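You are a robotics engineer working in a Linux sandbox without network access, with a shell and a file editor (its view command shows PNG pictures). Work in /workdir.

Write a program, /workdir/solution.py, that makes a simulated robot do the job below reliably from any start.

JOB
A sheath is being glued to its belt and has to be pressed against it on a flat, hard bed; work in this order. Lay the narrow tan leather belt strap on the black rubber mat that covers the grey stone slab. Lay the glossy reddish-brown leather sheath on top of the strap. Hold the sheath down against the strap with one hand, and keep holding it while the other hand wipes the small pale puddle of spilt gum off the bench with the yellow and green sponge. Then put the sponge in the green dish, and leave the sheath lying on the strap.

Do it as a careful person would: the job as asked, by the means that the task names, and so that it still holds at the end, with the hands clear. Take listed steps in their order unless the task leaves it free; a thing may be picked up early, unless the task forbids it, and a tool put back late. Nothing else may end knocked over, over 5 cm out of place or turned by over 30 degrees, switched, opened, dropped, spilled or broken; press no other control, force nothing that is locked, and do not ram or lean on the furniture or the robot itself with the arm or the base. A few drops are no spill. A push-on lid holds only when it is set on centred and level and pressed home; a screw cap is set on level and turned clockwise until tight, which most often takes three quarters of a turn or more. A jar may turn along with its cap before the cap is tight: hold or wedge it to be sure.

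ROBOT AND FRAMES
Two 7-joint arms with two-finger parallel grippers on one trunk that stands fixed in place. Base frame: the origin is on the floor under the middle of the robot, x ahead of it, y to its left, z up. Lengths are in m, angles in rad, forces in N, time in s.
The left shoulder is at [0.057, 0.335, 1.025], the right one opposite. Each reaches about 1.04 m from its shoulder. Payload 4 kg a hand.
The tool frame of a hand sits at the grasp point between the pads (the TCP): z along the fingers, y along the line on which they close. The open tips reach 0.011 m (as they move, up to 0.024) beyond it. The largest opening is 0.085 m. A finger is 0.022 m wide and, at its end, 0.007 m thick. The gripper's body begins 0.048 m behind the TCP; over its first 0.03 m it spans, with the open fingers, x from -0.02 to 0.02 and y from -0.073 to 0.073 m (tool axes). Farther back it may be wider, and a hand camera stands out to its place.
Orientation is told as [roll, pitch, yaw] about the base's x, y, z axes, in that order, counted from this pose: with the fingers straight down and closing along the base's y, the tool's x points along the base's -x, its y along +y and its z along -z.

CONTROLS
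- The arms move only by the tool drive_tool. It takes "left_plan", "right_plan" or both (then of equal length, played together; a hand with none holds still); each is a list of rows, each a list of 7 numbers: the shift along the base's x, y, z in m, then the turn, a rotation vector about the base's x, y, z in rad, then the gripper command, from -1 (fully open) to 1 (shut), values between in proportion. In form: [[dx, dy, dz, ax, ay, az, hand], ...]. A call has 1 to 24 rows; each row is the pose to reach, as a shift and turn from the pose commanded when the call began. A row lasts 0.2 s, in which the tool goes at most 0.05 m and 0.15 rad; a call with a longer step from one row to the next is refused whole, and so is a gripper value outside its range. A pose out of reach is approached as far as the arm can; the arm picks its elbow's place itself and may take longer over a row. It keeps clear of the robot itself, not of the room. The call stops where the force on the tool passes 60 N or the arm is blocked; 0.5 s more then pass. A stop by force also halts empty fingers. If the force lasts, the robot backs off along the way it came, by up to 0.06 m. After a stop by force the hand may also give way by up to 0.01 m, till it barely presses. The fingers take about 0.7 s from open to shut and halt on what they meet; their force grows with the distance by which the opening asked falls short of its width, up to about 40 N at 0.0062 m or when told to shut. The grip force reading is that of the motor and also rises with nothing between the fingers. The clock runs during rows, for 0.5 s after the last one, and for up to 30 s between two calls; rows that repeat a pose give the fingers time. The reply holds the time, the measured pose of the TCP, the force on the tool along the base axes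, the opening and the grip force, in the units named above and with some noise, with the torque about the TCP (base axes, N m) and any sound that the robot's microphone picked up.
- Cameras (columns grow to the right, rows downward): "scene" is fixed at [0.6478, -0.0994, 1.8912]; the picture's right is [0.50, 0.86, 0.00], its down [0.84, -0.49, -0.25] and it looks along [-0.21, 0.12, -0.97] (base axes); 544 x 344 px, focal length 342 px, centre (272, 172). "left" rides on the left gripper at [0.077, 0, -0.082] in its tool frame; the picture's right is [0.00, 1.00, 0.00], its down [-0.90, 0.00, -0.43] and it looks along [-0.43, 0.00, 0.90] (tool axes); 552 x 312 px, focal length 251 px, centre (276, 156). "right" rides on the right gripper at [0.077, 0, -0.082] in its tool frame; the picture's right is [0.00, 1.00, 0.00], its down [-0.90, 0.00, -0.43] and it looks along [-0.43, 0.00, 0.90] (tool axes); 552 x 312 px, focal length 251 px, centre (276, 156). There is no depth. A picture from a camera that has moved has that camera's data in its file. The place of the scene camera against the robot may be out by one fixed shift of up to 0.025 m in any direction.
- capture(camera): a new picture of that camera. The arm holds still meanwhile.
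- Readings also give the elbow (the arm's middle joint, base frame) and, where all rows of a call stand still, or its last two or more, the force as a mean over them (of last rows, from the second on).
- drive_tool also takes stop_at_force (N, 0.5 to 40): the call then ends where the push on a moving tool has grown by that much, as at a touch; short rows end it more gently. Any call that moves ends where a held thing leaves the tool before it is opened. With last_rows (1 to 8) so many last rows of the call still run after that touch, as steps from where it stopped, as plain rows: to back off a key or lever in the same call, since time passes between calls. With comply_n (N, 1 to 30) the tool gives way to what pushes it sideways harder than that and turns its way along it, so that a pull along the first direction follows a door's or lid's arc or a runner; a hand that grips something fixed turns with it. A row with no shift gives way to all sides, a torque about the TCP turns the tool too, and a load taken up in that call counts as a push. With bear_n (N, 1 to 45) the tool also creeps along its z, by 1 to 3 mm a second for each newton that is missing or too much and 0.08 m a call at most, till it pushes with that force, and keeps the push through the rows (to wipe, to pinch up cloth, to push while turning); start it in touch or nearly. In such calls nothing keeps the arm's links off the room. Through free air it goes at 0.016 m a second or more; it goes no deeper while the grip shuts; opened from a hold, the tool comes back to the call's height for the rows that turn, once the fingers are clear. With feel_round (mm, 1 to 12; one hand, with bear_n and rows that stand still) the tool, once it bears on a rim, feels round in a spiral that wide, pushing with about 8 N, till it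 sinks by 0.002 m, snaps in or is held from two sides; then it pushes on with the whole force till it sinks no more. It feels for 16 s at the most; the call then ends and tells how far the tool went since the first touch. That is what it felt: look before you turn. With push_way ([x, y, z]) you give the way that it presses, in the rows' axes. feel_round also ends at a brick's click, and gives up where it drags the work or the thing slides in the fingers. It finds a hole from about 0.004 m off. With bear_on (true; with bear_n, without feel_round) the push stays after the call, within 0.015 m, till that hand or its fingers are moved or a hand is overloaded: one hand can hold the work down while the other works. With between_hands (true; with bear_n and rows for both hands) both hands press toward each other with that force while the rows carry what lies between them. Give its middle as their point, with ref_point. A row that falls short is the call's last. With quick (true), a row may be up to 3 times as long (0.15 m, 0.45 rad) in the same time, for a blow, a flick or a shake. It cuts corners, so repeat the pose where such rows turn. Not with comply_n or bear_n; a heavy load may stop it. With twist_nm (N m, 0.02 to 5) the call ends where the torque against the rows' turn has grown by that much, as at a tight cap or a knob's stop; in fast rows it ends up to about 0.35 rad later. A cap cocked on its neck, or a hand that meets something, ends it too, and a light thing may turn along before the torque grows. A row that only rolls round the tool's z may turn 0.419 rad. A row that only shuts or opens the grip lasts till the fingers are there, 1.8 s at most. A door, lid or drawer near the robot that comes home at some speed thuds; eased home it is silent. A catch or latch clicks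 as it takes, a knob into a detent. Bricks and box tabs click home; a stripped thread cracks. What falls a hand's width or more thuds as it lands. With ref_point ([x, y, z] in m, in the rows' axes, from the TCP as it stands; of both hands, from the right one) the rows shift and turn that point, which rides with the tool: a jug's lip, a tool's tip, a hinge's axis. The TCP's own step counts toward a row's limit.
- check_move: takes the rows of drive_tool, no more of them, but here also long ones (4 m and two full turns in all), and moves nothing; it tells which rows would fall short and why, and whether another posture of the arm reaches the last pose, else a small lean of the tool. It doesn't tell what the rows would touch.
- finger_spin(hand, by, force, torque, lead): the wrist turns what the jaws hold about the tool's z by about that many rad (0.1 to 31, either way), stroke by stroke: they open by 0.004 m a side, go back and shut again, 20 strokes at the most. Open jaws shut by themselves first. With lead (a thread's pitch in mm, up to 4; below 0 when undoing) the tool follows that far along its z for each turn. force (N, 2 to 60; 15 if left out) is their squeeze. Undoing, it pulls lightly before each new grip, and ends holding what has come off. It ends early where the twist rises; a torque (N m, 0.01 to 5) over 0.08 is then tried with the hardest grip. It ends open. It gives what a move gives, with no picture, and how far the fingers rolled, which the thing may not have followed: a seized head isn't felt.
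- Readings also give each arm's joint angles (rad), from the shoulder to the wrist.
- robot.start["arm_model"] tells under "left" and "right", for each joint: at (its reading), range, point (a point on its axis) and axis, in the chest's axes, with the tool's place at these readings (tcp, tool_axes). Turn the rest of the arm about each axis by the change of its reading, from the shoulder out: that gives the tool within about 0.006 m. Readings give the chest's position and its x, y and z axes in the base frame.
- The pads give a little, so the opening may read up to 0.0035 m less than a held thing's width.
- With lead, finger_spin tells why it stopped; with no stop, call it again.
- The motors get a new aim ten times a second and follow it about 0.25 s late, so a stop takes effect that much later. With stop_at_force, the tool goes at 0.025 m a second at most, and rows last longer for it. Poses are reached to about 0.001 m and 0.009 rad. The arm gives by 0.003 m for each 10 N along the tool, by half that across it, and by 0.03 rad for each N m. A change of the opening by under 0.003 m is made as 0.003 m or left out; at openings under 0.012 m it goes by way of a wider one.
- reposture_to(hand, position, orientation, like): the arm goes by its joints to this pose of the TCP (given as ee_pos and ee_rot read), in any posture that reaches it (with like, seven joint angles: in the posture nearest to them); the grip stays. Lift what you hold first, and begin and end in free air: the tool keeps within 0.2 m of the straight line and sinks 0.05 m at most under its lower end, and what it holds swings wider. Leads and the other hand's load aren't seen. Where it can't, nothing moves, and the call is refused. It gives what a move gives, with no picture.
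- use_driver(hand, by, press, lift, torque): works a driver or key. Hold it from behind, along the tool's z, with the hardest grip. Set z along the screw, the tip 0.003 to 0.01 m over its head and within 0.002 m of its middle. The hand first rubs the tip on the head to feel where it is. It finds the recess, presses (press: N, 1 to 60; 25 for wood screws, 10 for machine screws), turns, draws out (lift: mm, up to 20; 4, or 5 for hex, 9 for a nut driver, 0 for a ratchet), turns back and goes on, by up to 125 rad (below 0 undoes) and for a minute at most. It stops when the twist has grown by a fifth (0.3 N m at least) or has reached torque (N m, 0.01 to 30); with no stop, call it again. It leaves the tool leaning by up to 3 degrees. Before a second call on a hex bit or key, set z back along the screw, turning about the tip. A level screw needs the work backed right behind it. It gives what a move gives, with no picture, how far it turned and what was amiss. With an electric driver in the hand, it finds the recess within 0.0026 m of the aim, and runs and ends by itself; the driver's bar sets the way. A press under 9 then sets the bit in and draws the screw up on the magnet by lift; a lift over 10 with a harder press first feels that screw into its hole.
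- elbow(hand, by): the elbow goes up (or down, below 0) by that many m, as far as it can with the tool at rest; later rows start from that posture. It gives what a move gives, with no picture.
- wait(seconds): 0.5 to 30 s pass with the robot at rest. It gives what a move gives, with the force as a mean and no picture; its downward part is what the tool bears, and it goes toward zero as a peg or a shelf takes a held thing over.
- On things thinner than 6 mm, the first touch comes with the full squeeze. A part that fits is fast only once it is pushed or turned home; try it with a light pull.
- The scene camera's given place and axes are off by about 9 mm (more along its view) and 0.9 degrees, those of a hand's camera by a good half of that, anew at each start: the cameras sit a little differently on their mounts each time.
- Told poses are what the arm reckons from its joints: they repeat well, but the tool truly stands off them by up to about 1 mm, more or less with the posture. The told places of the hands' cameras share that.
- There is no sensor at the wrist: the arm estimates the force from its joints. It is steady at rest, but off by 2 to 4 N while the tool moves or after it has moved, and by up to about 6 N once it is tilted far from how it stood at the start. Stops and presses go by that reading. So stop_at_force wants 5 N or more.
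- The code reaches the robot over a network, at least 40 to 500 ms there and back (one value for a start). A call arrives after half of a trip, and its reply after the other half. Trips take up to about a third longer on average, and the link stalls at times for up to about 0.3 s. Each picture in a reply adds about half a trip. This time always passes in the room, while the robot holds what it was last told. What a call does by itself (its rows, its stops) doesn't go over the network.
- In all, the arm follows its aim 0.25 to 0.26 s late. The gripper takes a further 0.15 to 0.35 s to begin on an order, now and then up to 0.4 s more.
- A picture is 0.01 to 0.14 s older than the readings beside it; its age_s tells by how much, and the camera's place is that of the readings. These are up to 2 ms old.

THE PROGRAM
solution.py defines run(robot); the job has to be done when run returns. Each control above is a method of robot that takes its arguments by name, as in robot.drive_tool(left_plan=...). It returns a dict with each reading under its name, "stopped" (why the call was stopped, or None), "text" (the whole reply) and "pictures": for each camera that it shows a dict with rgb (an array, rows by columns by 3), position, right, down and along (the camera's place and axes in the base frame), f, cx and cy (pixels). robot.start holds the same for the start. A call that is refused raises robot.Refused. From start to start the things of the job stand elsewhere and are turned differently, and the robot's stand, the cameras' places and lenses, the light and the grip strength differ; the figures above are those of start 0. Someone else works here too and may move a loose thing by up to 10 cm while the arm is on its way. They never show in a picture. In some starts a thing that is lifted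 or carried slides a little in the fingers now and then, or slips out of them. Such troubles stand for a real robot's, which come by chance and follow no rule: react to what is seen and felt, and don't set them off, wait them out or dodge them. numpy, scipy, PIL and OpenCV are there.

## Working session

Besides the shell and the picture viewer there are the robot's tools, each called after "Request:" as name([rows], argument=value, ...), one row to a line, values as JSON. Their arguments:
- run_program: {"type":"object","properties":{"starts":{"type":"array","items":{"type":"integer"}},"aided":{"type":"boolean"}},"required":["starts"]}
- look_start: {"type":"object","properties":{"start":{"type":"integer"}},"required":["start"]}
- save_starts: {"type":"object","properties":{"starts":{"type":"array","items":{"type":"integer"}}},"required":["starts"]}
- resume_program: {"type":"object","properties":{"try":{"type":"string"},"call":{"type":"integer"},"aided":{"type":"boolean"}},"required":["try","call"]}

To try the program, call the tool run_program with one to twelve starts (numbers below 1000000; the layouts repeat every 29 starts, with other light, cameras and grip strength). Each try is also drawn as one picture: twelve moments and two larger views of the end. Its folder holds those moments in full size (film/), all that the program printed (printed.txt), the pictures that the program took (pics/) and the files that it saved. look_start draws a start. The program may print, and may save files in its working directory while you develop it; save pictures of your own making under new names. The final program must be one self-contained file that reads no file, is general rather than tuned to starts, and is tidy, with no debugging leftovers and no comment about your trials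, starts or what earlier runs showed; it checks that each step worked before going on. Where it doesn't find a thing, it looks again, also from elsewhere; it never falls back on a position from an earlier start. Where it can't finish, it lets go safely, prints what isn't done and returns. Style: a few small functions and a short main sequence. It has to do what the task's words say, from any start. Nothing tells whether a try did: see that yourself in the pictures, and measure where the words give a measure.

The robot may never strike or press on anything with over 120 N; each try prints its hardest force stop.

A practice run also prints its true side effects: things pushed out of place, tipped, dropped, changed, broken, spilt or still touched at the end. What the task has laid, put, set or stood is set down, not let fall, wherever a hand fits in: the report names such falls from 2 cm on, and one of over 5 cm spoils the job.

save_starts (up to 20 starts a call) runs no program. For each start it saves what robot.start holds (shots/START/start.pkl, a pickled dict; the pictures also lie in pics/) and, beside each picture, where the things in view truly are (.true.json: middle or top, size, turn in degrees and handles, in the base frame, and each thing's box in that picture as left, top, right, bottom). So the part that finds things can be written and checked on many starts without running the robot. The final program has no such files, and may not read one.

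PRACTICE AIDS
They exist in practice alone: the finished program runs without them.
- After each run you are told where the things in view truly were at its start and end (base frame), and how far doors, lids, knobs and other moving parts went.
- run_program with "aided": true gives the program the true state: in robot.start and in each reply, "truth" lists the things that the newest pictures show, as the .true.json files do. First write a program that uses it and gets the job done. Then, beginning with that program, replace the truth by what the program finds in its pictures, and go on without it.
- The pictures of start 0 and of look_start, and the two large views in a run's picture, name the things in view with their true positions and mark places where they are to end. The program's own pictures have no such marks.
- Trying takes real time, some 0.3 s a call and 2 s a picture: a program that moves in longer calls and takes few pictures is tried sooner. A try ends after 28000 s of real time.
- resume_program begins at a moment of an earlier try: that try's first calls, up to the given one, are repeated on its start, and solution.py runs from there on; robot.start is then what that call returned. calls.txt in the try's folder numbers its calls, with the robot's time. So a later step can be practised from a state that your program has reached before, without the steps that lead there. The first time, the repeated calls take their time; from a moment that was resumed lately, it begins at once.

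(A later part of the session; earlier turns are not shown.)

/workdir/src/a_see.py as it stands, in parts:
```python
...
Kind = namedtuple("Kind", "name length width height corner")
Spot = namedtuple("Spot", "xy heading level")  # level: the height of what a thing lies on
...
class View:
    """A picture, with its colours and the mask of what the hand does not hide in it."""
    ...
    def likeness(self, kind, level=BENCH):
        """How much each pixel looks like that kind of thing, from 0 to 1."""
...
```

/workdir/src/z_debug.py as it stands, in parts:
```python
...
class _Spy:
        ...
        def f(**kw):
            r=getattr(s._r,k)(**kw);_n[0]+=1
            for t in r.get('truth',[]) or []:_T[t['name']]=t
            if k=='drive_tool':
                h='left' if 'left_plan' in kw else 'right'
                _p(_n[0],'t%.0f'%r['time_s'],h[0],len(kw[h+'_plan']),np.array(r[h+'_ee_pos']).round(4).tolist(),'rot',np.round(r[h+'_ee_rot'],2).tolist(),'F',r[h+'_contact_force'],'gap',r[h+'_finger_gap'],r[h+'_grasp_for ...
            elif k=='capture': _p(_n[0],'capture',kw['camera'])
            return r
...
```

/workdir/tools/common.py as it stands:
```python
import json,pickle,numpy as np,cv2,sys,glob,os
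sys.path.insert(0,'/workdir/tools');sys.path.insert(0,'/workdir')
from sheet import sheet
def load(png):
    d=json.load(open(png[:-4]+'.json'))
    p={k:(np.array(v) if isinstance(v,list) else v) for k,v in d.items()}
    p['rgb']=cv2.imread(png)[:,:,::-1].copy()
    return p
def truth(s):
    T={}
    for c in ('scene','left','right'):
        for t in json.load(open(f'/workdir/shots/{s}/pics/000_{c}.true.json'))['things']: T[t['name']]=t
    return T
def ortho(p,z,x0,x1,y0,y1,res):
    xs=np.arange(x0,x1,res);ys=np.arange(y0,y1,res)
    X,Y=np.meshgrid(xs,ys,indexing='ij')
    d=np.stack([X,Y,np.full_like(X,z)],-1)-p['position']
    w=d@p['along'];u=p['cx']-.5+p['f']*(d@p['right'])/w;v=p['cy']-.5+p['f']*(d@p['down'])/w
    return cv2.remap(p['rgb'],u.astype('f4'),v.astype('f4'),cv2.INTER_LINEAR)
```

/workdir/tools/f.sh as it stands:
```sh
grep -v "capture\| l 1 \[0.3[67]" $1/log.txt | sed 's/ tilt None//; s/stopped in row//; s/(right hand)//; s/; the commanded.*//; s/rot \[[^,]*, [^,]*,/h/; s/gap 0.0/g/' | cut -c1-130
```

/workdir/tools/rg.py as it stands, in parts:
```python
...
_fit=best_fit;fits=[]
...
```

Request:
run_program(starts=[102,111,18,6,27,28], aided=true)

```text
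start 102: the program ran to its end; ended at 425 s after 259 calls; force stops 0; side effects: none; picture: runs/023_start102/film.png
truly, at the start (base frame, m): leather strap middle [0.559, 0.06, 0.912], turned 180.0 degrees; pounding mat middle [0.622, -0.285, 0.948], turned -179.0 degrees; russet sheath middle [0.507, 0.199, 0.919], turned 151.0 degrees; sponge middle [0.704, 0.033, 0.926]; green dish middle [0.495, 0.384, 0.922], turned 47.0 degrees; pack of chalk middle [0.665, -0.189, 0.963], turned 175.0 degrees; pack of tracing film middle [0.685, -0.182, 0.955], turned -178.0 degrees; granite slab middle [0.625, -0.28, 0.927], turned 180.0 degrees; bag of red beads middle [0.794, -0.032, 0.926]; glue bottle middle [0.711, 0.384, 0.929], turned -171.0 degrees; orange cap middle [0.852, -0.26, 1.047], turned -165.0 degrees; bag of blue beads middle [0.78, 0.209, 0.93]
truly, at the end (base frame, m): pounding mat middle [0.623, -0.285, 0.948], turned -179.0 degrees; russet sheath middle [0.621, -0.308, 0.964], turned -179.0 degrees; sponge middle [0.495, 0.391, 0.937]; green dish middle [0.494, 0.398, 0.922], turned 49.0 degrees; granite slab middle [0.625, -0.28, 0.927], turned 180.0 degrees; pack of chalk middle [0.666, -0.189, 0.963], turned 175.0 degrees; pack of tracing film middle [0.686, -0.182, 0.955], turned -178.0 degrees; yellow note middle [0.676, 0.601, 0.911], its own corners [[0.698, 0.656, 0.91], [0.617, 0.613, 0.911], [0.653, 0.546, 0.91], [0.734, 0.589, 0.91]], 100% lying open; glue bottle middle [0.711, 0.384, 0.929], turned -171.0 degrees
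truly, parts that move: press ram slides from 0 (shut) to 23 (open) mm: 0 at the start, 0 to 0 on the way, 0 at the end
trying again: the strap has slipped from the fingers
trying again: the strap has slipped from the fingers
trying again: the sheath has slipped from the fingers
trying again: the fingers have missed the sheath
trying again: the fingers have missed the sheath
trying again: the sheath has slipped from the fingers
trying again: the sponge has slipped from the fingers
trying again: the sponge has been moved
trying again: the sponge has been moved
trying again: the sponge has been moved
trying again: the sponge has been moved

start 111: the program ran to its end; ended at 68 s after 38 calls; force stops 0; side effects: leather strap was let fall 4 cm into its place; picture: runs/023_start111/film.png
truly, at the start (base frame, m): leather strap middle [0.609, 0.11, 0.912], turned 180.0 degrees; pounding mat middle [0.672, -0.235, 0.948], turned -179.0 degrees; russet sheath middle [0.632, 0.181, 0.919], turned 179.0 degrees; sponge middle [0.744, 0.052, 0.926]; green dish middle [0.552, 0.46, 0.922], turned 66.0 degrees; pack of chalk middle [0.715, -0.139, 0.963], turned 175.0 degrees; granite slab middle [0.675, -0.23, 0.927], turned 180.0 degrees; pack of tracing film middle [0.735, -0.132, 0.955], turned -178.0 degrees; press ram middle [0.64, -0.535, 1.123], slid to 0.0 (shut 0.0, open 0.023)
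truly, at the end (base frame, m): leather strap middle [0.605, 0.083, 0.922], turned -175.0 degrees; pounding mat middle [0.672, -0.235, 0.948], turned -179.0 degrees; russet sheath middle [0.632, 0.181, 0.919], turned 179.0 degrees; sponge middle [0.744, 0.052, 0.926]; green dish middle [0.552, 0.46, 0.922], turned 66.0 degrees; yellow note middle [0.296, 0.73, 0.92], its own corners [[0.345, 0.76, 0.91], [0.245, 0.757, 0.91], [0.247, 0.699, 0.91], [0.347, 0.702, 0.91]], 87% lying open; granite slab middle [0.675, -0.23, 0.927], turned 180.0 degrees; press ram middle [0.64, -0.535, 1.123], slid to 0.0 (shut 0.0, open 0.023); leg cord middle [0.397, 0.804, 0.912]; pack of chalk middle [0.715, -0.139, 0.963], turned 175.0 degrees; long sheath middle [0.22, 0.785, 0.921], turned -169.0 degrees; pack of tracing film middle [0.735, -0.132, 0.955], turned -178.0 degrees
truly, parts that move: press ram slides from 0 (shut) to 23 (open) mm: 0 at the start, 0 to 0 on the way, 0 at the end; press lever turns from 0 (shut) to 26 (open) degrees: -0 at the start, -0 to -0 on the way, -0 at the end
trying again: the strap has slipped from the fingers
stopped, as the strap is not to be found; not done: lay the strap on the mat, lay the sheath on the strap, hold the sheath down, wipe up the gum, put the sponge in the dish, leave the sheath on the strap

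start 18: the program ran to its end; ended at 289 s after 196 calls; force stops 0; side effects: leather strap was let fall 3 cm into its place; picture: runs/023_start18/film.png
truly, at the start (base frame, m): leather strap middle [0.559, 0.11, 0.912], turned 180.0 degrees; pounding mat middle [0.622, -0.235, 0.948], turned -179.0 degrees; russet sheath middle [0.56, 0.18, 0.919], turned 180.0 degrees; sponge middle [0.68, 0.008, 0.926]; green dish middle [0.559, 0.415, 0.922], turned 97.0 degrees; pack of chalk middle [0.665, -0.139, 0.963], turned 175.0 degrees; pack of tracing film middle [0.685, -0.132, 0.955], turned -178.0 degrees; granite slab middle [0.625, -0.23, 0.927], turned 180.0 degrees; glue bottle middle [0.711, 0.434, 0.929], turned -171.0 degrees; bag of blue beads middle [0.78, 0.259, 0.93]
truly, at the end (base frame, m): pounding mat middle [0.623, -0.235, 0.948], turned -179.0 degrees; russet sheath middle [0.619, -0.25, 0.964], turned -179.0 degrees; sponge middle [0.559, 0.411, 0.936]; green dish middle [0.559, 0.415, 0.922], turned 97.0 degrees; granite slab middle [0.625, -0.23, 0.927], turned 180.0 degrees; press ram middle [0.59, -0.535, 1.123], slid to 0.0 (shut 0.0, open 0.023); pack of chalk middle [0.666, -0.139, 0.963], turned 175.0 degrees; pack of tracing film middle [0.686, -0.132, 0.955], turned -178.0 degrees; glue bottle middle [0.711, 0.434, 0.929], turned -171.0 degrees; yellow note middle [0.676, 0.651, 0.911], its own corners [[0.698, 0.706, 0.91], [0.617, 0.663, 0.911], [0.653, 0.596, 0.91], [0.734, 0.639, 0.91]], 100% lying open
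truly, parts that move: press ram slides from 0 (shut) to 23 (open) mm: 0 at the start, 0 to 0 on the way, 0 at the end; lace box lid turns from 0 (shut) to 140 (open) degrees: -0 at the start, -0 to -0 on the way, -0 at the end
trying again: the strap has slipped from the fingers
trying again: the sheath has slipped from the fingers
trying again: the fingers have missed the sheath
trying again: the sheath has slipped from the fingers
trying again: the sheath does not lie on the strap
trying again: the sponge has slipped from the fingers

start 6: the program ran to its end; ended at 313 s after 190 calls; force stops 0; side effects: none; picture: runs/023_start6/film.png
truly, at the start (base frame, m): leather strap middle [0.559, 0.06, 0.912], turned 180.0 degrees; pounding mat middle [0.622, -0.285, 0.948], turned -179.0 degrees; russet sheath middle [0.56, 0.13, 0.919], turned 180.0 degrees; sponge middle [0.615, -0.037, 0.926]; green dish middle [0.573, 0.439, 0.922], turned -89.0 degrees; pack of chalk middle [0.665, -0.189, 0.963], turned 175.0 degrees; granite slab middle [0.625, -0.28, 0.927], turned 180.0 degrees; pack of tracing film middle [0.685, -0.182, 0.955], turned -178.0 degrees; glue bottle middle [0.711, 0.384, 0.929], turned -171.0 degrees; bag of blue beads middle [0.78, 0.209, 0.93]; bag of red beads middle [0.794, -0.032, 0.926]
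truly, at the end (base frame, m): pounding mat middle [0.622, -0.285, 0.948], turned -179.0 degrees; russet sheath middle [0.616, -0.305, 0.964], turned -180.0 degrees; sponge middle [0.572, 0.437, 0.936]; green dish middle [0.573, 0.439, 0.922], turned -89.0 degrees; yellow note middle [0.246, 0.68, 0.92], its own corners [[0.295, 0.71, 0.91], [0.195, 0.707, 0.91], [0.197, 0.649, 0.91], [0.297, 0.652, 0.91]], 87% lying open; granite slab middle [0.625, -0.28, 0.927], turned 180.0 degrees; pack of chalk middle [0.675, -0.188, 0.963], turned 176.0 degrees; pack of tracing film middle [0.695, -0.181, 0.955], turned -177.0 degrees; yellow note middle [0.676, 0.601, 0.911], its own corners [[0.698, 0.656, 0.91], [0.617, 0.613, 0.911], [0.653, 0.546, 0.91], [0.734, 0.589, 0.91]], 100% lying open; glue bottle middle [0.711, 0.384, 0.929], turned -171.0 degrees
truly, parts that move: press ram slides from 0 (shut) to 23 (open) mm: 0 at the start, 0 to 0 on the way, 0 at the end; rivet box lid turns from 0 (shut) to 140 (open) degrees: -0 at the start, -0 to -0 on the way, -0 at the end
trying again: the strap has slipped from the fingers
trying again: the sheath has slipped from the fingers
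trying again: the sheath has slipped from the fingers
trying again: the sheath has slipped from the fingers
trying again: the sheath has slipped from the fingers
trying again: the sponge has slipped from the fingers

start 27: the program ran to its end; ended at 324 s after 196 calls; force stops 0; side effects: none; picture: runs/023_start27/film.png
truly, at the start (base frame, m): leather strap middle [0.559, 0.01, 0.912], turned -180.0 degrees; pounding mat middle [0.622, -0.335, 0.948], turned -179.0 degrees; russet sheath middle [0.506, 0.158, 0.919], turned 35.0 degrees; sponge middle [0.669, -0.057, 0.926]; green dish middle [0.513, 0.376, 0.922], turned -69.0 degrees; pack of chalk middle [0.665, -0.239, 0.963], turned 175.0 degrees; pack of tracing film middle [0.685, -0.232, 0.955], turned -178.0 degrees; granite slab middle [0.625, -0.33, 0.927], turned -180.0 degrees; glue bottle middle [0.71, 0.334, 0.929], turned -171.0 degrees; bag of blue beads middle [0.78, 0.159, 0.93]; bag of red beads middle [0.794, -0.082, 0.926]
truly, at the end (base frame, m): leather strap middle [0.593, -0.358, 0.953], turned 180.0 degrees; pounding mat middle [0.623, -0.335, 0.948], turned -179.0 degrees; russet sheath middle [0.59, -0.358, 0.964], turned 0.0 degrees; sponge middle [0.513, 0.371, 0.936]; green dish middle [0.513, 0.376, 0.922], turned -69.0 degrees; yellow note middle [0.246, 0.63, 0.92], its own corners [[0.295, 0.66, 0.91], [0.195, 0.657, 0.91], [0.196, 0.599, 0.91], [0.296, 0.602, 0.91]], 87% lying open; leg cord middle [0.346, 0.704, 0.912]; granite slab middle [0.625, -0.33, 0.927], turned -180.0 degrees; pack of chalk middle [0.666, -0.239, 0.963], turned 175.0 degrees; pack of tracing film middle [0.686, -0.232, 0.955], turned -178.0 degrees; long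 sheath middle [0.169, 0.685, 0.921], turned -169.0 degrees; yellow note middle [0.675, 0.551, 0.911], its own corners [[0.698, 0.606, 0.91], [0.617, 0.563, 0.911], [0.652, 0.496, 0.91], [0.734, 0.539, 0.91]], 100% lying open; nylon sheath middle [0.412, 0.847, 0.921], turned -88.0 degrees; glue bottle middle [0.71, 0.334, 0.929], turned -171.0 degrees
truly, parts that move: press ram slides from 0 (shut) to 23 (open) mm: 0 at the start, 0 to 0 on the way, 0 at the end
trying again: the strap has slipped from the fingers
trying again: the sheath has slipped from the fingers
trying again: the sheath has slipped from the fingers
trying again: the sheath has slipped from the fingers
trying again: the sheath has slipped from the fingers
trying again: the sponge has slipped from the fingers

start 28: the program ran to its end; ended at 378 s after 252 calls; force stops 0; side effects: none; picture: runs/023_start28/film.png
truly, at the start (base frame, m): leather strap middle [0.609, 0.06, 0.912], turned 180.0 degrees; pounding mat middle [0.672, -0.285, 0.948], turned -179.0 degrees; russet sheath middle [0.61, 0.13, 0.919], turned 180.0 degrees; sponge middle [0.742, -0.019, 0.926]; green dish middle [0.585, 0.337, 0.922], turned 92.0 degrees; pack of chalk middle [0.715, -0.189, 0.963], turned 175.0 degrees
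truly, at the end (base frame, m): pounding mat middle [0.673, -0.285, 0.948], turned -179.0 degrees; russet sheath middle [0.672, -0.304, 0.964], turned -178.0 degrees; sponge middle [0.586, 0.334, 0.936]; green dish middle [0.585, 0.337, 0.922], turned 92.0 degrees; granite slab middle [0.675, -0.28, 0.927], turned 180.0 degrees; pack of chalk middle [0.73, -0.186, 0.963], turned 176.0 degrees; pack of tracing film middle [0.75, -0.179, 0.955], turned -177.0 degrees
truly, parts that move: press ram slides from 0 (shut) to 23 (open) mm: 0 at the start, 0 to 0 on the way, 0 at the end
trying again: the strap has slipped from the fingers
trying again: stopped in row 2 (right hand): the held thing left the tool; the commanded pose is now the measured one
trying again: the fingers have missed the strap
trying again: the fingers have missed the strap
trying again: the fingers have missed the strap
trying again: the fingers have missed the strap
trying again: the strap has slipped from the fingers
trying again: the strap has slipped from the fingers
trying again: the sheath has slipped from the fingers
trying again: the fingers have missed the sheath
trying again: the sheath has slipped from the fingers
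```

```bash
cd /workdir; bash tools/f.sh runs/023_start111 | sed 's/ F \[/ F[/' | cut -c1-125 | sed -n '12,50p'; python3 tools/rg.py draw $(ls runs/023_start111/find_*strap.pkl | sed -n '5,10p'); bash tools/f.sh runs/023_start102 | sed 's/ F \[/ F[/' | cut -c1-135 | sed -n '/DROP sponge/,$p' | head -40
```

```text
12 t23 r 1 [0.61, 0.1094, 0.9905] h 3.14] F[-2.0, -1.5, 0.9] g441 0.0  
13 t27 r 17 [0.6102, 0.1092, 0.9339] h -3.14] F[-0.1, -1.7, 0.5] g441 0.1   17 : touch
14 t28 r 1 [0.6102, 0.1092, 0.9359] h -3.14] F[-0.4, -1.5, -0.8] g441 0.0  
   FIND strap hand [0.61  0.109] 0 0.910 q0.71/0.69 q0.00/-0.00 ERR 1.0 -1.0 0.5 true [0.609, 0.11, 0.912] tilt 0
16 t30 r 2 [0.6099, 0.1096, 0.936] h 3.14] F[-0.6, -0.8, -0.6] g25 40.5  
17 t32 r 4 [0.6052, 0.1049, 1.0016] h 3.14] F[-1.6, -1.5, -0.6] g 33.3   4 : the held thing left the tool
18 t34 r 2 [0.6052, 0.1049, 1.0016] h 3.14] F[-1.6, -1.5, -0.6] g441 0.0  
19 t35 r 3 [0.5905, 0.0921, 1.0458] h 3.14] F[-0.4, -0.7, 0.0] g441 0.0  
21 t38 r 2 [0.5599, 0.1089, 1.1003] h -3.14] F[-0.6, 0.4, 0.8] g85 0.0  
   FIND strap hand None q-0.00/0.00 q0.00/-0.00  true [0.605, 0.083, 0.922] tilt 90
23 t42 r 11 [0.371, -0.25, 1.1598] h 3.14] F[-0.5, -0.7, 2.4] g85 0.0  
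   FIND strap scene None q0.00/-0.00 q-0.36/1.00  true [0.605, 0.083, 0.922] tilt 90
25 t45 r 7 [0.4699, 0.0014, 1.0994] h -3.14] F[-1.2, -1.0, -0.1] g85 0.1  
   FIND strap hand None q-0.00/0.00 q-0.00/0.00  true [0.605, 0.083, 0.922] tilt 90
27 t48 r 5 [0.6287, -0.0015, 1.1013] h 3.14] F[-1.7, -1.6, -0.6] g85 0.0  
   FIND strap hand None q0.00/-0.00 q-0.00/0.00  true [0.605, 0.083, 0.922] tilt 90
29 t52 r 8 [0.4711, -0.2496, 1.0991] h 3.14] F[-1.1, 0.1, 0.8] g85 0.1  
   FIND strap hand None q-0.00/0.00 q-0.00/0.00  true [0.605, 0.083, 0.922] tilt 90
31 t55 r 4 [0.6284, -0.2502, 1.1006] h 3.14] F[-2.1, -2.0, 0.0] g85 0.0  
   FIND strap hand None q-0.00/0.00 q0.00/0.00  true [0.605, 0.083, 0.922] tilt 90
33 t60 r 13 [0.4717, 0.2199, 1.1006] h 3.14] F[-0.6, -0.7, 2.2] g85 0.0  
   FIND strap hand None q0.20/0.86 q-0.36/0.57  true [0.605, 0.083, 0.922] tilt 90
35 t63 r 4 [0.5745, 0.1528, 1.0986] h -3.14] F[-1.1, -1.0, 0.1] g85 0.0  
   FIND strap hand None q-0.00/0.00 q0.00/-0.00  true [0.605, 0.083, 0.922] tilt 90
38 t68 r 12 [0.3695, -0.2506, 1.1599] h 3.14] F[-0.8, -0.8, 1.5] g85 0.1  
   DROP sponge [ 0.498  0.283  0.989 -0.     0.241 -0.002]
184 t314 l 5 [0.4982, 0.3319, 0.9884] h 3.14] F[0.6, 0.1, -0.1] g691 0.0 hold14 
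185 t315 l 2 [0.4979, 0.332, 0.9885] h 3.14] F[0.4, 0.0, 0.3] g852 0.1 hold14 
186 t317 l 3 [0.4978, 0.3315, 1.0335] h 3.14] F[1.6, -0.4, -0.6] g852 0.1 hold14 
187 t318 l 2 [0.4981, 0.332, 1.0334] h 3.14] F[1.1, -0.1, 0.2] g396 0.0 hold14 
188 t322 l 14 [0.6668, 0.088, 1.1] h 1.57] F[-0.2, 0.5, -1.2] g852 0.0 hold15 
   FIND sponge hand None q0.00/-0.00  true [0.495, 0.326, 0.951]
190 t326 l 16 [0.3695, 0.4805, 1.1599] h 3.14] F[0.7, 1.3, 0.7] g852 0.0 hold15 
   FIND sponge scene [0.482 0.344] -2 0.910 q0.97/1.00 col 0.70 ERR -13.4 17.4 -0.6 true [0.495, 0.326, 0.951]
192 t329 l 5 [0.4327, 0.3457, 1.1003] h 3.1] F[0.5, 0.3, -0.9] g852 0.0 hold14 
   FIND sponge hand [0.5   0.325] -2 0.910 q0.89/1.00 col 0.73 ERR 5.5 -0.9 0.4 true [0.495, 0.326, 0.951]
194 t331 l 5 [0.5015, 0.3244, 0.9896] h 3.11] F[1.1, 0.4, 0.3] g852 0.0 hold14 
   FIND sponge hand [0.49  0.327] 3 0.910 q0.46/1.00 col 0.65 ERR -4.6 1.3 4.9 true [0.495, 0.326, 0.951]
196 t332 l 1 [0.4992, 0.328, 0.989] h -3.09] F[0.4, -0.4, 0.1] g852 0.0 hold14 
197 t336 l 12 [0.5004, 0.3277, 0.9427] h -3.09] F[0.7, 0.6, 0.7] g852 0.1 hold14 
   FIND sponge hand [0.501 0.327] 87 0.910 q0.45/0.88 col 0.52 ERR 1.8 -6.2 88.9 true [0.495, 0.326, 0.951]
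199 t337 l 2 [0.5004, 0.3277, 0.9429] h -3.09] F[0.6, 0.6, 0.8] g852 0.0 hold14 
200 t338 l 3 [0.5008, 0.3275, 0.9885] h -3.09] F[0.8, -0.1, -0.4] g852 0.1 hold14 
201 t341 l 2 [0.5003, 0.3276, 0.9885] h -3.09] F[0.7, -0.2, -0.2] g408 0.1 hold14 
202 t342 l 2 [0.5005, 0.3272, 1.0109] h -3.09] F[0.7, 0.1, -0.2] g403 0.1 hold14 
203 t344 l 4 [0.4509, 0.3264, 1.0999] h 3.11] F[0.4, -0.5, 0.2] g852 0.1 hold14 
   FIND sponge hand [0.498 0.327] -2 0.910 q0.90/1.00 col 0.73 ERR 3.4 0.1 0.4 true [0.495, 0.327, 0.951]
205 t346 l 4 [0.4978, 0.327, 0.9896] h 3.12] F[0.2, 1.0, 0.3] g852 0.0 hold15 
   FIND sponge hand [0.489 0.327] 2 0.910 q0.43/1.00 col 0.67 ERR -5.6 0.1 3.9 true [0.495, 0.327, 0.951]
207 t347 l 1 [0.4987, 0.3275, 0.9906] h -3.11] F[-0.1, 0.2, 0.0] g852 0.1 hold15 
208 t350 l 13 [0.4984, 0.3268, 0.9419] h -3.11] F[0.7, -1.2, 1.2] g852 0.0 hold15 
   FIND sponge hand [0.501 0.327] -92 0.910 q0.50/0.88 col 0.52 ERR -0.6 6.4 89.4 true [0.495, 0.327, 0.951]
210 t352 l 2 [0.4981, 0.327, 0.9422] h -3.1] F[0.3, -1.1, 0.9] g852 0.0 hold15 
211 t353 l 3 [0.4988, 0.3269, 0.9874] h -3.1] F[-0.1, -0.2, -0.6] g852 0.0 hold15 
212 t356 l 2 [0.4979, 0.3268, 0.987] h -3.1] F[0.3, -0.1, 0.7] g401 0.6 hold15 
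213 t357 l 2 [0.4984, 0.327, 1.0118] h -3.1] F[0.9, 0.1, -1.1] g401 0.0 hold15 
214 t358 l 4 [0.4483, 0.3286, 1.0998] h 3.12] F[0.8, 0.3, 0.6] g852 0.2 hold15 
   FIND sponge hand [0.498 0.331] -2 0.910 q0.89/1.00 col 0.73 ERR 3.4 0.1 -0.2 true [0.495, 0.331, 0.95]
216 t361 l 5 [0.4985, 0.3299, 0.9889] h 3.12] F[0.9, 0.6, 1.2] g852 0.1 hold15 
   FIND sponge hand [0.489 0.331] 3 0.910 q0.45/1.00 col 0.65 ERR -5.6 0.6 4.8 true [0.495, 0.331, 0.95]
218 t362 l 1 [0.4979, 0.3329, 0.9907] h -3.08] F[0.5, -0.5, 0.1] g852 0.1 hold15 
219 t365 l 13 [0.4989, 0.3314, 0.9426] h -3.08] F[1.4, -0.2, 1.2] g852 0.1 hold15 
   FIND sponge hand [0.5   0.331] 86 0.910 q0.48/0.88 col 0.51 ERR -0.0 -5.3 87.3 true [0.495, 0.331, 0.95]
221 t367 l 2 [0.4989, 0.3313, 0.9429] h -3.08] F[1.3, -0.3, 1.2] g852 0.0 hold15 
222 t368 l 3 [0.4985, 0.3312, 0.9876] h -3.08] F[0.5, -0.1, 0.7] g852 0.0 hold15 
```

View /workdir/view/a.png

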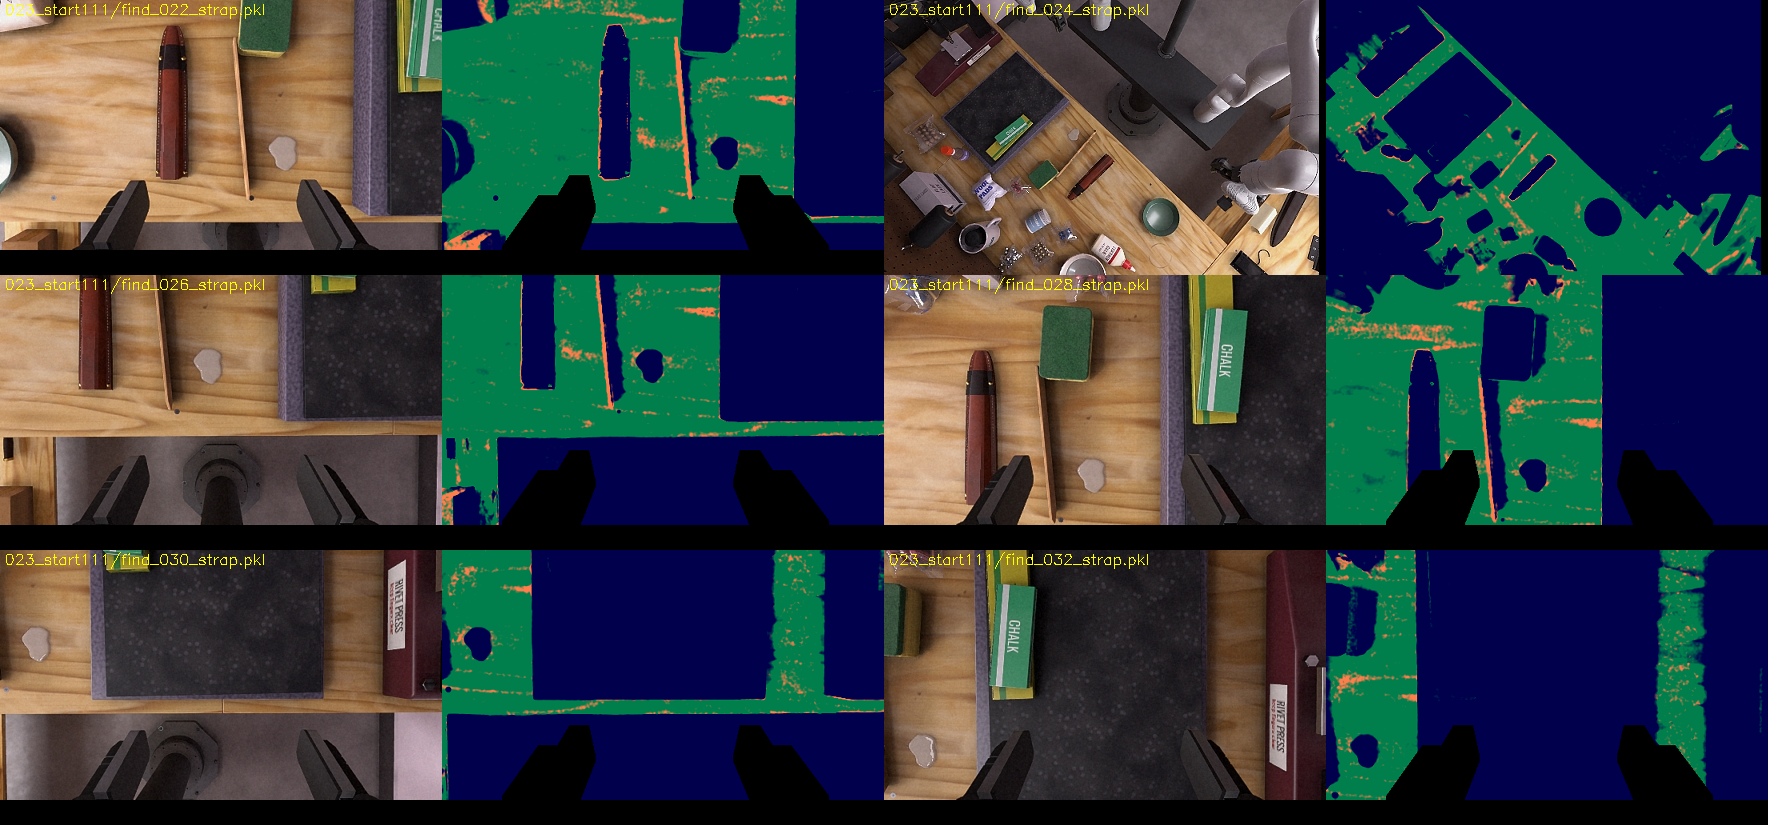

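```bash
cd /workdir; bash tools/f.sh runs/023_start28 | sed 's/ F \[/ F[/' | grep -v " r [12] \[" | cut -c1-135 | sed -n '12,85p'; cat > /tmp/t.py <<'EOF'
import sys,glob,pickle;sys.path.insert(0,'/workdir/tools')
import rg,numpy as np
from multiprocessing import Pool
E=rg.Kind('edge',0.221,0.005,0.02,0.002)
def one(f):
    d=pickle.load(open(f,'rb'));v=rg.View(*d['args'])
    if v.red.shape[0]==344 or d['radius']<0.2 or np.linalg.norm(v.eye)<.1: return None
    out=[]
    for level in (rg.BENCH,rg.BED):
        im=v.likeness(rg.STRAP,level)*v.seen,v.seen;slab=rg.Spot(*d['slab'])
        *_,r=rg._fit(v,im,E,rg.Spot(d['near'],0,level),0.25,np.radians(np.arange(-90,90,5)),0.004,slab)
        a,b,s=rg._fit(v,im,E,r,0.015,r.heading+np.radians(np.arange(-4,4.1,.5)),0.001,slab)
        out.append((a/max(b,.01) if b>.28 else -1,b,s))
    q,b,s=max(out,key=lambda o:o[0])
    return q,'%s q%.2f/%.2f %s %.0f %.3f flat:%s'%(f[5:],q,b,s.xy,np.degrees(s.heading),s.level,d['found'] is not None)
fs=glob.glob('runs/02[013]_*/find_*strap.pkl')+glob.glob('runs/02[013]_*/find_*sheath.pkl')[::3]
with Pool(2) as P: r=[x for x in P.map(one,fs) if x]
print(len(r))
for q,l in sorted(r)[::-1][:25]:print(l)
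EOF
OMP_NUM_THREADS=1 python3 /tmp/t.py
```

```text
13 t25 r 17 [0.6139, 0.0609, 0.9327] h 3.13] F[-1.9, -2.2, 2.5] g44 0.4   17 : touch
   FIND strap hand [0.614 0.06 ] -0 0.910 q0.81/0.80 q-2.27/-0.00 ERR 5.0 0.0 -0.5 true [0.609, 0.06, 0.912] tilt 0
17 t29 r 4 [0.6142, 0.0608, 0.9706] h 3.14] F[0.2, -0.8, 0.6] g 19.0   3 : the held thing left the tool
19 t32 r 3 [0.6033, 0.0528, 1.0157] h 3.14] F[-0.6, -1.5, 0.8] g44 0.1  
21 t34 r 3 [0.5642, 0.0616, 1.0999] h 3.14] F[0.0, 0.1, 1.1] g852 0.0  
   FIND strap hand [0.613 0.068] -0 0.910 q0.88/1.00 q0.25/0.03 ERR 5.0 0.0 -0.5 true [0.608, 0.068, 0.912] tilt 0
23 t36 r 5 [0.6134, 0.0677, 0.9901] h 3.13] F[0.5, -1.5, 0.6] g44 0.0  
   FIND strap hand [0.616 0.068] -0 0.910 q0.81/1.00 q-0.68/0.27 ERR 8.0 0.1 -0.5 true [0.608, 0.068, 0.912] tilt 0
26 t42 r 17 [0.6124, 0.0683, 0.9323] h 3.13] F[-0.9, -2.4, 1.0] g44 0.0   17 : touch
   FIND strap hand [0.613 0.068] -0 0.910 q0.81/0.80 q-19.44/0.46 ERR 5.0 0.1 -0.5 true [0.608, 0.068, 0.912] tilt 0
31 t48 r 3 [0.6127, 0.0682, 0.9825] h 3.13] F[0.0, -2.6, 0.8] g44 0.0  
34 t51 r 3 [0.5634, 0.0676, 1.1009] h 3.13] F[-0.1, -1.2, 1.0] g852 0.1  
   FIND strap hand [0.614 0.083] 1 0.910 q0.87/1.00 q0.30/0.04 ERR 6.0 0.9 0.0 true [0.608, 0.082, 0.912] tilt 0
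36 t53 r 5 [0.6132, 0.0839, 0.9898] h -3.12] F[-0.8, -1.1, 0.7] g444 0.1  
   FIND strap hand [0.614 0.083] 1 0.910 q0.83/1.00 q-0.99/0.38 ERR 6.0 0.9 0.0 true [0.608, 0.082, 0.912] tilt 0
39 t58 r 17 [0.6144, 0.0833, 0.9381] h -3.12] F[-1.4, -1.7, 1.6] g444 0.1   17 : touch
   FIND strap hand [0.614 0.083] 0 0.910 q0.77/0.81 q-17.49/0.51 ERR 6.0 1.0 -0.5 true [0.608, 0.082, 0.912] tilt 0
44 t64 r 3 [0.6142, 0.083, 0.9844] h -3.12] F[-0.2, -0.7, -0.1] g44 0.0  
47 t68 r 3 [0.5639, 0.0815, 1.1003] h -3.12] F[-1.0, -0.2, 0.1] g852 0.1  
   FIND strap hand [0.614 0.083] 1 0.910 q0.88/1.00 q0.36/0.04 ERR 6.0 0.9 0.0 true [0.608, 0.082, 0.912] tilt 0
49 t70 r 4 [0.5591, 0.0824, 0.9895] h -3.12] F[-1.4, -1.3, -0.3] g444 0.0  
   FIND strap hand [0.618 0.082] 1 0.910 q0.89/0.72 q-0.95/0.34 ERR 10.0 -0.2 0.0 true [0.608, 0.082, 0.912] tilt 0
52 t75 r 18 [0.5586, 0.0818, 0.9369] h -3.12] F[0.8, -1.2, 2.1] g444 0.0   18 : touch
   FIND strap hand [0.618 0.082] 1 0.910 q0.80/0.69 q-11.36/0.79 ERR 10.0 -0.2 0.0 true [0.608, 0.082, 0.912] tilt 0
57 t81 r 3 [0.5583, 0.0808, 0.9831] h -3.13] F[-1.4, -1.2, -0.2] g444 0.0  
60 t85 r 4 [0.5637, 0.083, 1.0989] h -3.12] F[0.0, -1.0, 0.6] g852 0.0  
   FIND strap hand [0.614 0.083] 1 0.910 q0.86/1.00 q0.35/0.04 ERR 6.0 0.9 0.0 true [0.608, 0.082, 0.912] tilt 0
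62 t87 r 6 [0.6694, 0.0837, 0.9904] h -3.12] F[-0.8, 0.2, 1.8] g444 0.1  
   FIND strap hand [0.611 0.083] 2 0.910 q0.83/0.69 q-0.09/-0.00 ERR 3.1 1.0 0.5 true [0.608, 0.082, 0.912] tilt 0
65 t93 r 17 [0.67, 0.0849, 0.9402] h -3.12] F[-1.1, -0.3, 0.9] g444 0.0   16 : touch
66 t94 r 5 [0.6702, 0.0849, 0.9394] h -3.12] F[0.4, -0.5, 0.3] g444 0.0   4 : touch
   FIND strap hand [0.611 0.083] 1 0.910 q0.82/0.50 q-900.00/0.00 ERR 3.3 0.7 0.0 true [0.608, 0.082, 0.912] tilt 0
71 t100 r 3 [0.6699, 0.0841, 0.9861] h -3.12] F[-0.1, 0.4, -0.2] g436 0.2  
74 t104 r 4 [0.5639, 0.0814, 1.0998] h -3.12] F[-0.4, 0.0, 0.9] g852 0.0  
   FIND strap hand [0.614 0.083] 1 0.910 q0.86/1.00 q0.34/0.04 ERR 6.0 0.9 0.0 true [0.608, 0.082, 0.912] tilt 0
76 t106 r 5 [0.6135, 0.0838, 0.9898] h -3.12] F[0.6, -0.5, 0.1] g444 0.0  
   FIND strap hand [0.615 0.083] 1 0.910 q0.83/1.00 q-1.00/0.39 ERR 7.0 0.9 0.0 true [0.608, 0.082, 0.912] tilt 0
79 t111 r 17 [0.6147, 0.0835, 0.9379] h -3.13] F[-0.9, -1.8, 1.4] g444 0.0   16 : touch
   FIND strap hand [0.61  0.082] 1 0.910 q0.78/0.82 q-17.28/0.52 ERR 2.0 -0.1 0.0 true [0.608, 0.082, 0.912] tilt 0
84 t116 r 3 [0.6139, 0.0832, 0.9845] h -3.13] F[-0.4, -1.4, -0.7] g444 0.0  
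87 t120 r 3 [0.5638, 0.0828, 1.1004] h -3.13] F[-1.2, 0.1, 0.8] g852 0.0  
   FIND strap hand [0.614 0.083] 1 0.910 q0.87/1.00 q0.31/0.05 ERR 6.0 0.9 0.0 true [0.608, 0.082, 0.912] tilt 0
89 t122 r 4 [0.5586, 0.082, 0.99] h -3.12] F[-0.7, -1.0, 0.4] g444 0.0  
   FIND strap hand [0.618 0.082] 0 0.910 q0.87/0.72 q-0.94/0.34 ERR 10.0 -0.1 -0.5 true [0.608, 0.082, 0.912] tilt 0
92 t128 r 17 [0.5586, 0.0818, 0.9317] h -3.14] F[0.6, -0.7, 0.6] g444 0.1   17 : touch
   FIND strap hand [0.618 0.082] 1 0.910 q0.80/0.69 q-11.83/0.76 ERR 10.0 -0.2 0.0 true [0.608, 0.082, 0.912] tilt 0
96 t132 r 4 [0.5592, 0.0806, 0.9996] h -3.14] F[-0.2, -1.5, 0.2] g248 25.8  
97 t136 r 16 [0.6127, -0.1621, 0.9999] h -1.57] F[-0.7, -0.5, 0.9] g248 25.3  
   DROP strap [ 0.613 -0.162  1.     1.571 -0.002  0.002]
98 t139 r 5 [0.6116, -0.2207, 0.9993] h -1.57] F[-0.3, -0.9, 1.4] g548 0.1  
100 t141 r 3 [0.6116, -0.2205, 1.0451] h -1.57] F[0.4, -0.7, 1.1] g552 0.0  
102 t146 r 16 [0.5641, 0.0825, 1.1] h -3.12] F[-0.8, -0.3, 1.0] g852 0.0  
   FIND strap hand [ 0.614 -0.138] -90 0.951 q0.05/0.96 q0.87/0.83 ERR -12.0 2.1 -0.5 true [0.612, -0.15, 0.953] tilt 16
104 t149 r 13 [0.6138, -0.1884, 1.1419] h -1.56] F[-1.3, -0.3, 1.5] g852 0.0  
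   FIND strap hand [ 0.612 -0.158] -90 0.951 q0.04/1.00 q0.82/1.00 ERR 8.0 -0.0 -0.5 true [0.612, -0.15, 0.953] tilt 16
106 t151 r 4 [0.6118, -0.1582, 1.0302] h -1.56] F[0.7, -2.2, -0.1] g44 0.1  
   FIND strap hand [ 0.612 -0.17 ] -90 0.951 q0.74/0.58 q0.85/1.00 ERR 20.0 -0.1 -0.5 true [0.612, -0.15, 0.953] tilt 16
109 t156 r 22 [0.6129, -0.1573, 0.9807] h -1.56] F[0.2, -1.1, 3.6] g44 0.6   16 : touch
110 t157 r 15 [0.6125, -0.1574, 0.9807] h -1.56] F[-0.8, -0.5, 3.4] g44 0.3   3 : touch
   FIND strap hand [ 0.612 -0.158] -90 0.951 q0.79/0.51 q0.82/0.89 ERR 8.0 -0.0 -1.5 true [0.612, -0.15, 0.953] tilt 16
115 t163 r 7 [0.6121, -0.3333, 1.0161] h -1.57] F[-1.0, -2.2, 0.9] g244 25.5  
116 t166 r 13 [0.672, -0.3044, 1.0153] h 3.14] F[-0.2, -0.9, 1.3] g244 26.2  
117 t168 r 13 [0.673, -0.3048, 0.9846] h -3.14] F[-0.6, -0.2, 0.5] g 21.1   9 : the held thing left the tool
119 t171 r 3 [0.6728, -0.305, 1.0291] h -3.14] F[0.0, -0.7, 0.9] g44 0.0  
121 t176 r 16 [0.6123, -0.2082, 1.141] h -1.56] F[0.1, 0.5, 2.1] g852 0.0  
   FIND strap hand [ 0.68  -0.294] -3 0.951 q0.00/-0.00 q0.97/0.63 ERR -0.8 2.5 -1.0 true [0.681, -0.297, 0.953] tilt 0
123 t180 r 13 [0.6306, -0.2921, 1.1408] h 3.08] F[-0.9, -0.5, 1.4] g852 0.1  
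   FIND strap hand [ 0.686 -0.296] -2 0.951 q0.00/-0.00 q0.98/1.00 ERR 5.2 1.2 -0.5 true [0.681, -0.297, 0.953] tilt 0
125 t182 r 5 [0.6866, -0.2954, 1.0318] h 3.1] F[-0.1, -0.5, 0.3] g44 0.0  
   FIND strap hand [ 0.686 -0.297] -2 0.951 q-0.17/0.00 q0.98/0.99 ERR 5.2 0.2 -0.5 true [0.681, -0.297, 0.953] tilt 0
128 t188 r 17 [0.6861, -0.2978, 0.9726] h 3.09] F[-1.4, -2.1, 1.7] g44 0.2   17 : touch
   FIND strap hand [ 0.686 -0.297] -2 0.951 q-1.00/0.06 q0.96/0.82 ERR 5.2 0.2 -0.5 true [0.681, -0.297, 0.953] tilt 0
134 t194 r 13 [0.6723, -0.304, 0.9747] h -3.14] F[-0.2, -1.0, 1.7] g248 25.7   10 : touch
136 t197 r 3 [0.6722, -0.3045, 1.0194] h -3.14] F[0.3, 0.5, 0.1] g44 0.1  
154
023_start27/find_045_strap.pkl q1.00/0.97 [ 0.44  -0.362] -90 0.951 flat:True
023_start27/find_110_sheath.pkl q1.00/1.00 [ 0.438 -0.317] -90 0.951 flat:True
023_start6/find_088_sheath.pkl q0.99/0.72 [ 0.618 -0.289] 1 0.951 flat:True
023_start27/find_194_sheath.pkl q0.99/0.99 [ 0.441 -0.368] -90 0.951 flat:True
023_start111/find_036_strap.pkl q0.96/1.00 [0.607 0.084] 5 0.910 flat:False
023_start111/find_034_strap.pkl q0.92/0.83 [0.604 0.087] 6 0.910 flat:False
023_start27/find_023_strap.pkl q0.92/0.57 [ 0.437 -0.144] -90 0.951 flat:True
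023_start111/find_022_strap.pkl q0.83/1.00 [0.607 0.084] 6 0.910 flat:False
023_start27/find_030_strap.pkl q0.70/0.67 [ 0.43  -0.227] -86 0.951 flat:True
023_start18/find_097_sheath.pkl q0.70/1.00 [ 0.616 -0.243] -0 0.951 flat:True
023_start111/find_026_strap.pkl q0.68/0.81 [0.606 0.084] 6 0.910 flat:False
020_start26/find_125_sheath.pkl q0.64/0.32 [0.699 0.153] 84 0.910 flat:True
023_start111/find_028_strap.pkl q0.63/0.92 [0.589 0.081] 5 0.910 flat:False
020_start25/find_054_strap.pkl q0.62/0.58 [0.747 0.153] 85 0.910 flat:True
020_start26/find_058_strap.pkl q0.61/0.68 [ 0.804 -0.32 ] -88 0.951 flat:True
020_start17/find_037_strap.pkl q0.60/0.40 [0.753 0.204] 84 0.910 flat:True
021_start105/find_077_sheath.pkl q0.58/0.32 [0.7   0.204] 84 0.910 flat:True
021_start107/find_076_sheath.pkl q0.58/0.30 [ 0.827 -0.411] 86 0.951 flat:True
021_start111/find_058_strap.pkl q0.52/0.32 [ 0.848 -0.262] -86 0.951 flat:True
020_start17/find_058_strap.pkl q0.52/0.84 [ 0.855 -0.327] -91 0.951 flat:True
023_start28/find_124_strap.pkl q0.52/0.50 [ 0.831 -0.506] 85 0.951 flat:True
023_start6/find_123_sheath.pkl q0.52/0.40 [ 0.766 -0.502] -92 0.951 flat:True
021_start110/find_069_sheath.pkl q0.52/0.33 [0.75  0.155] 85 0.910 flat:True
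021_start111/find_137_sheath.pkl q0.50/0.44 [ 0.824 -0.421] 88 0.951 flat:True
023_start18/find_060_sheath.pkl q0.47/0.68 [0.702 0.211] 85 0.910 flat:False
```

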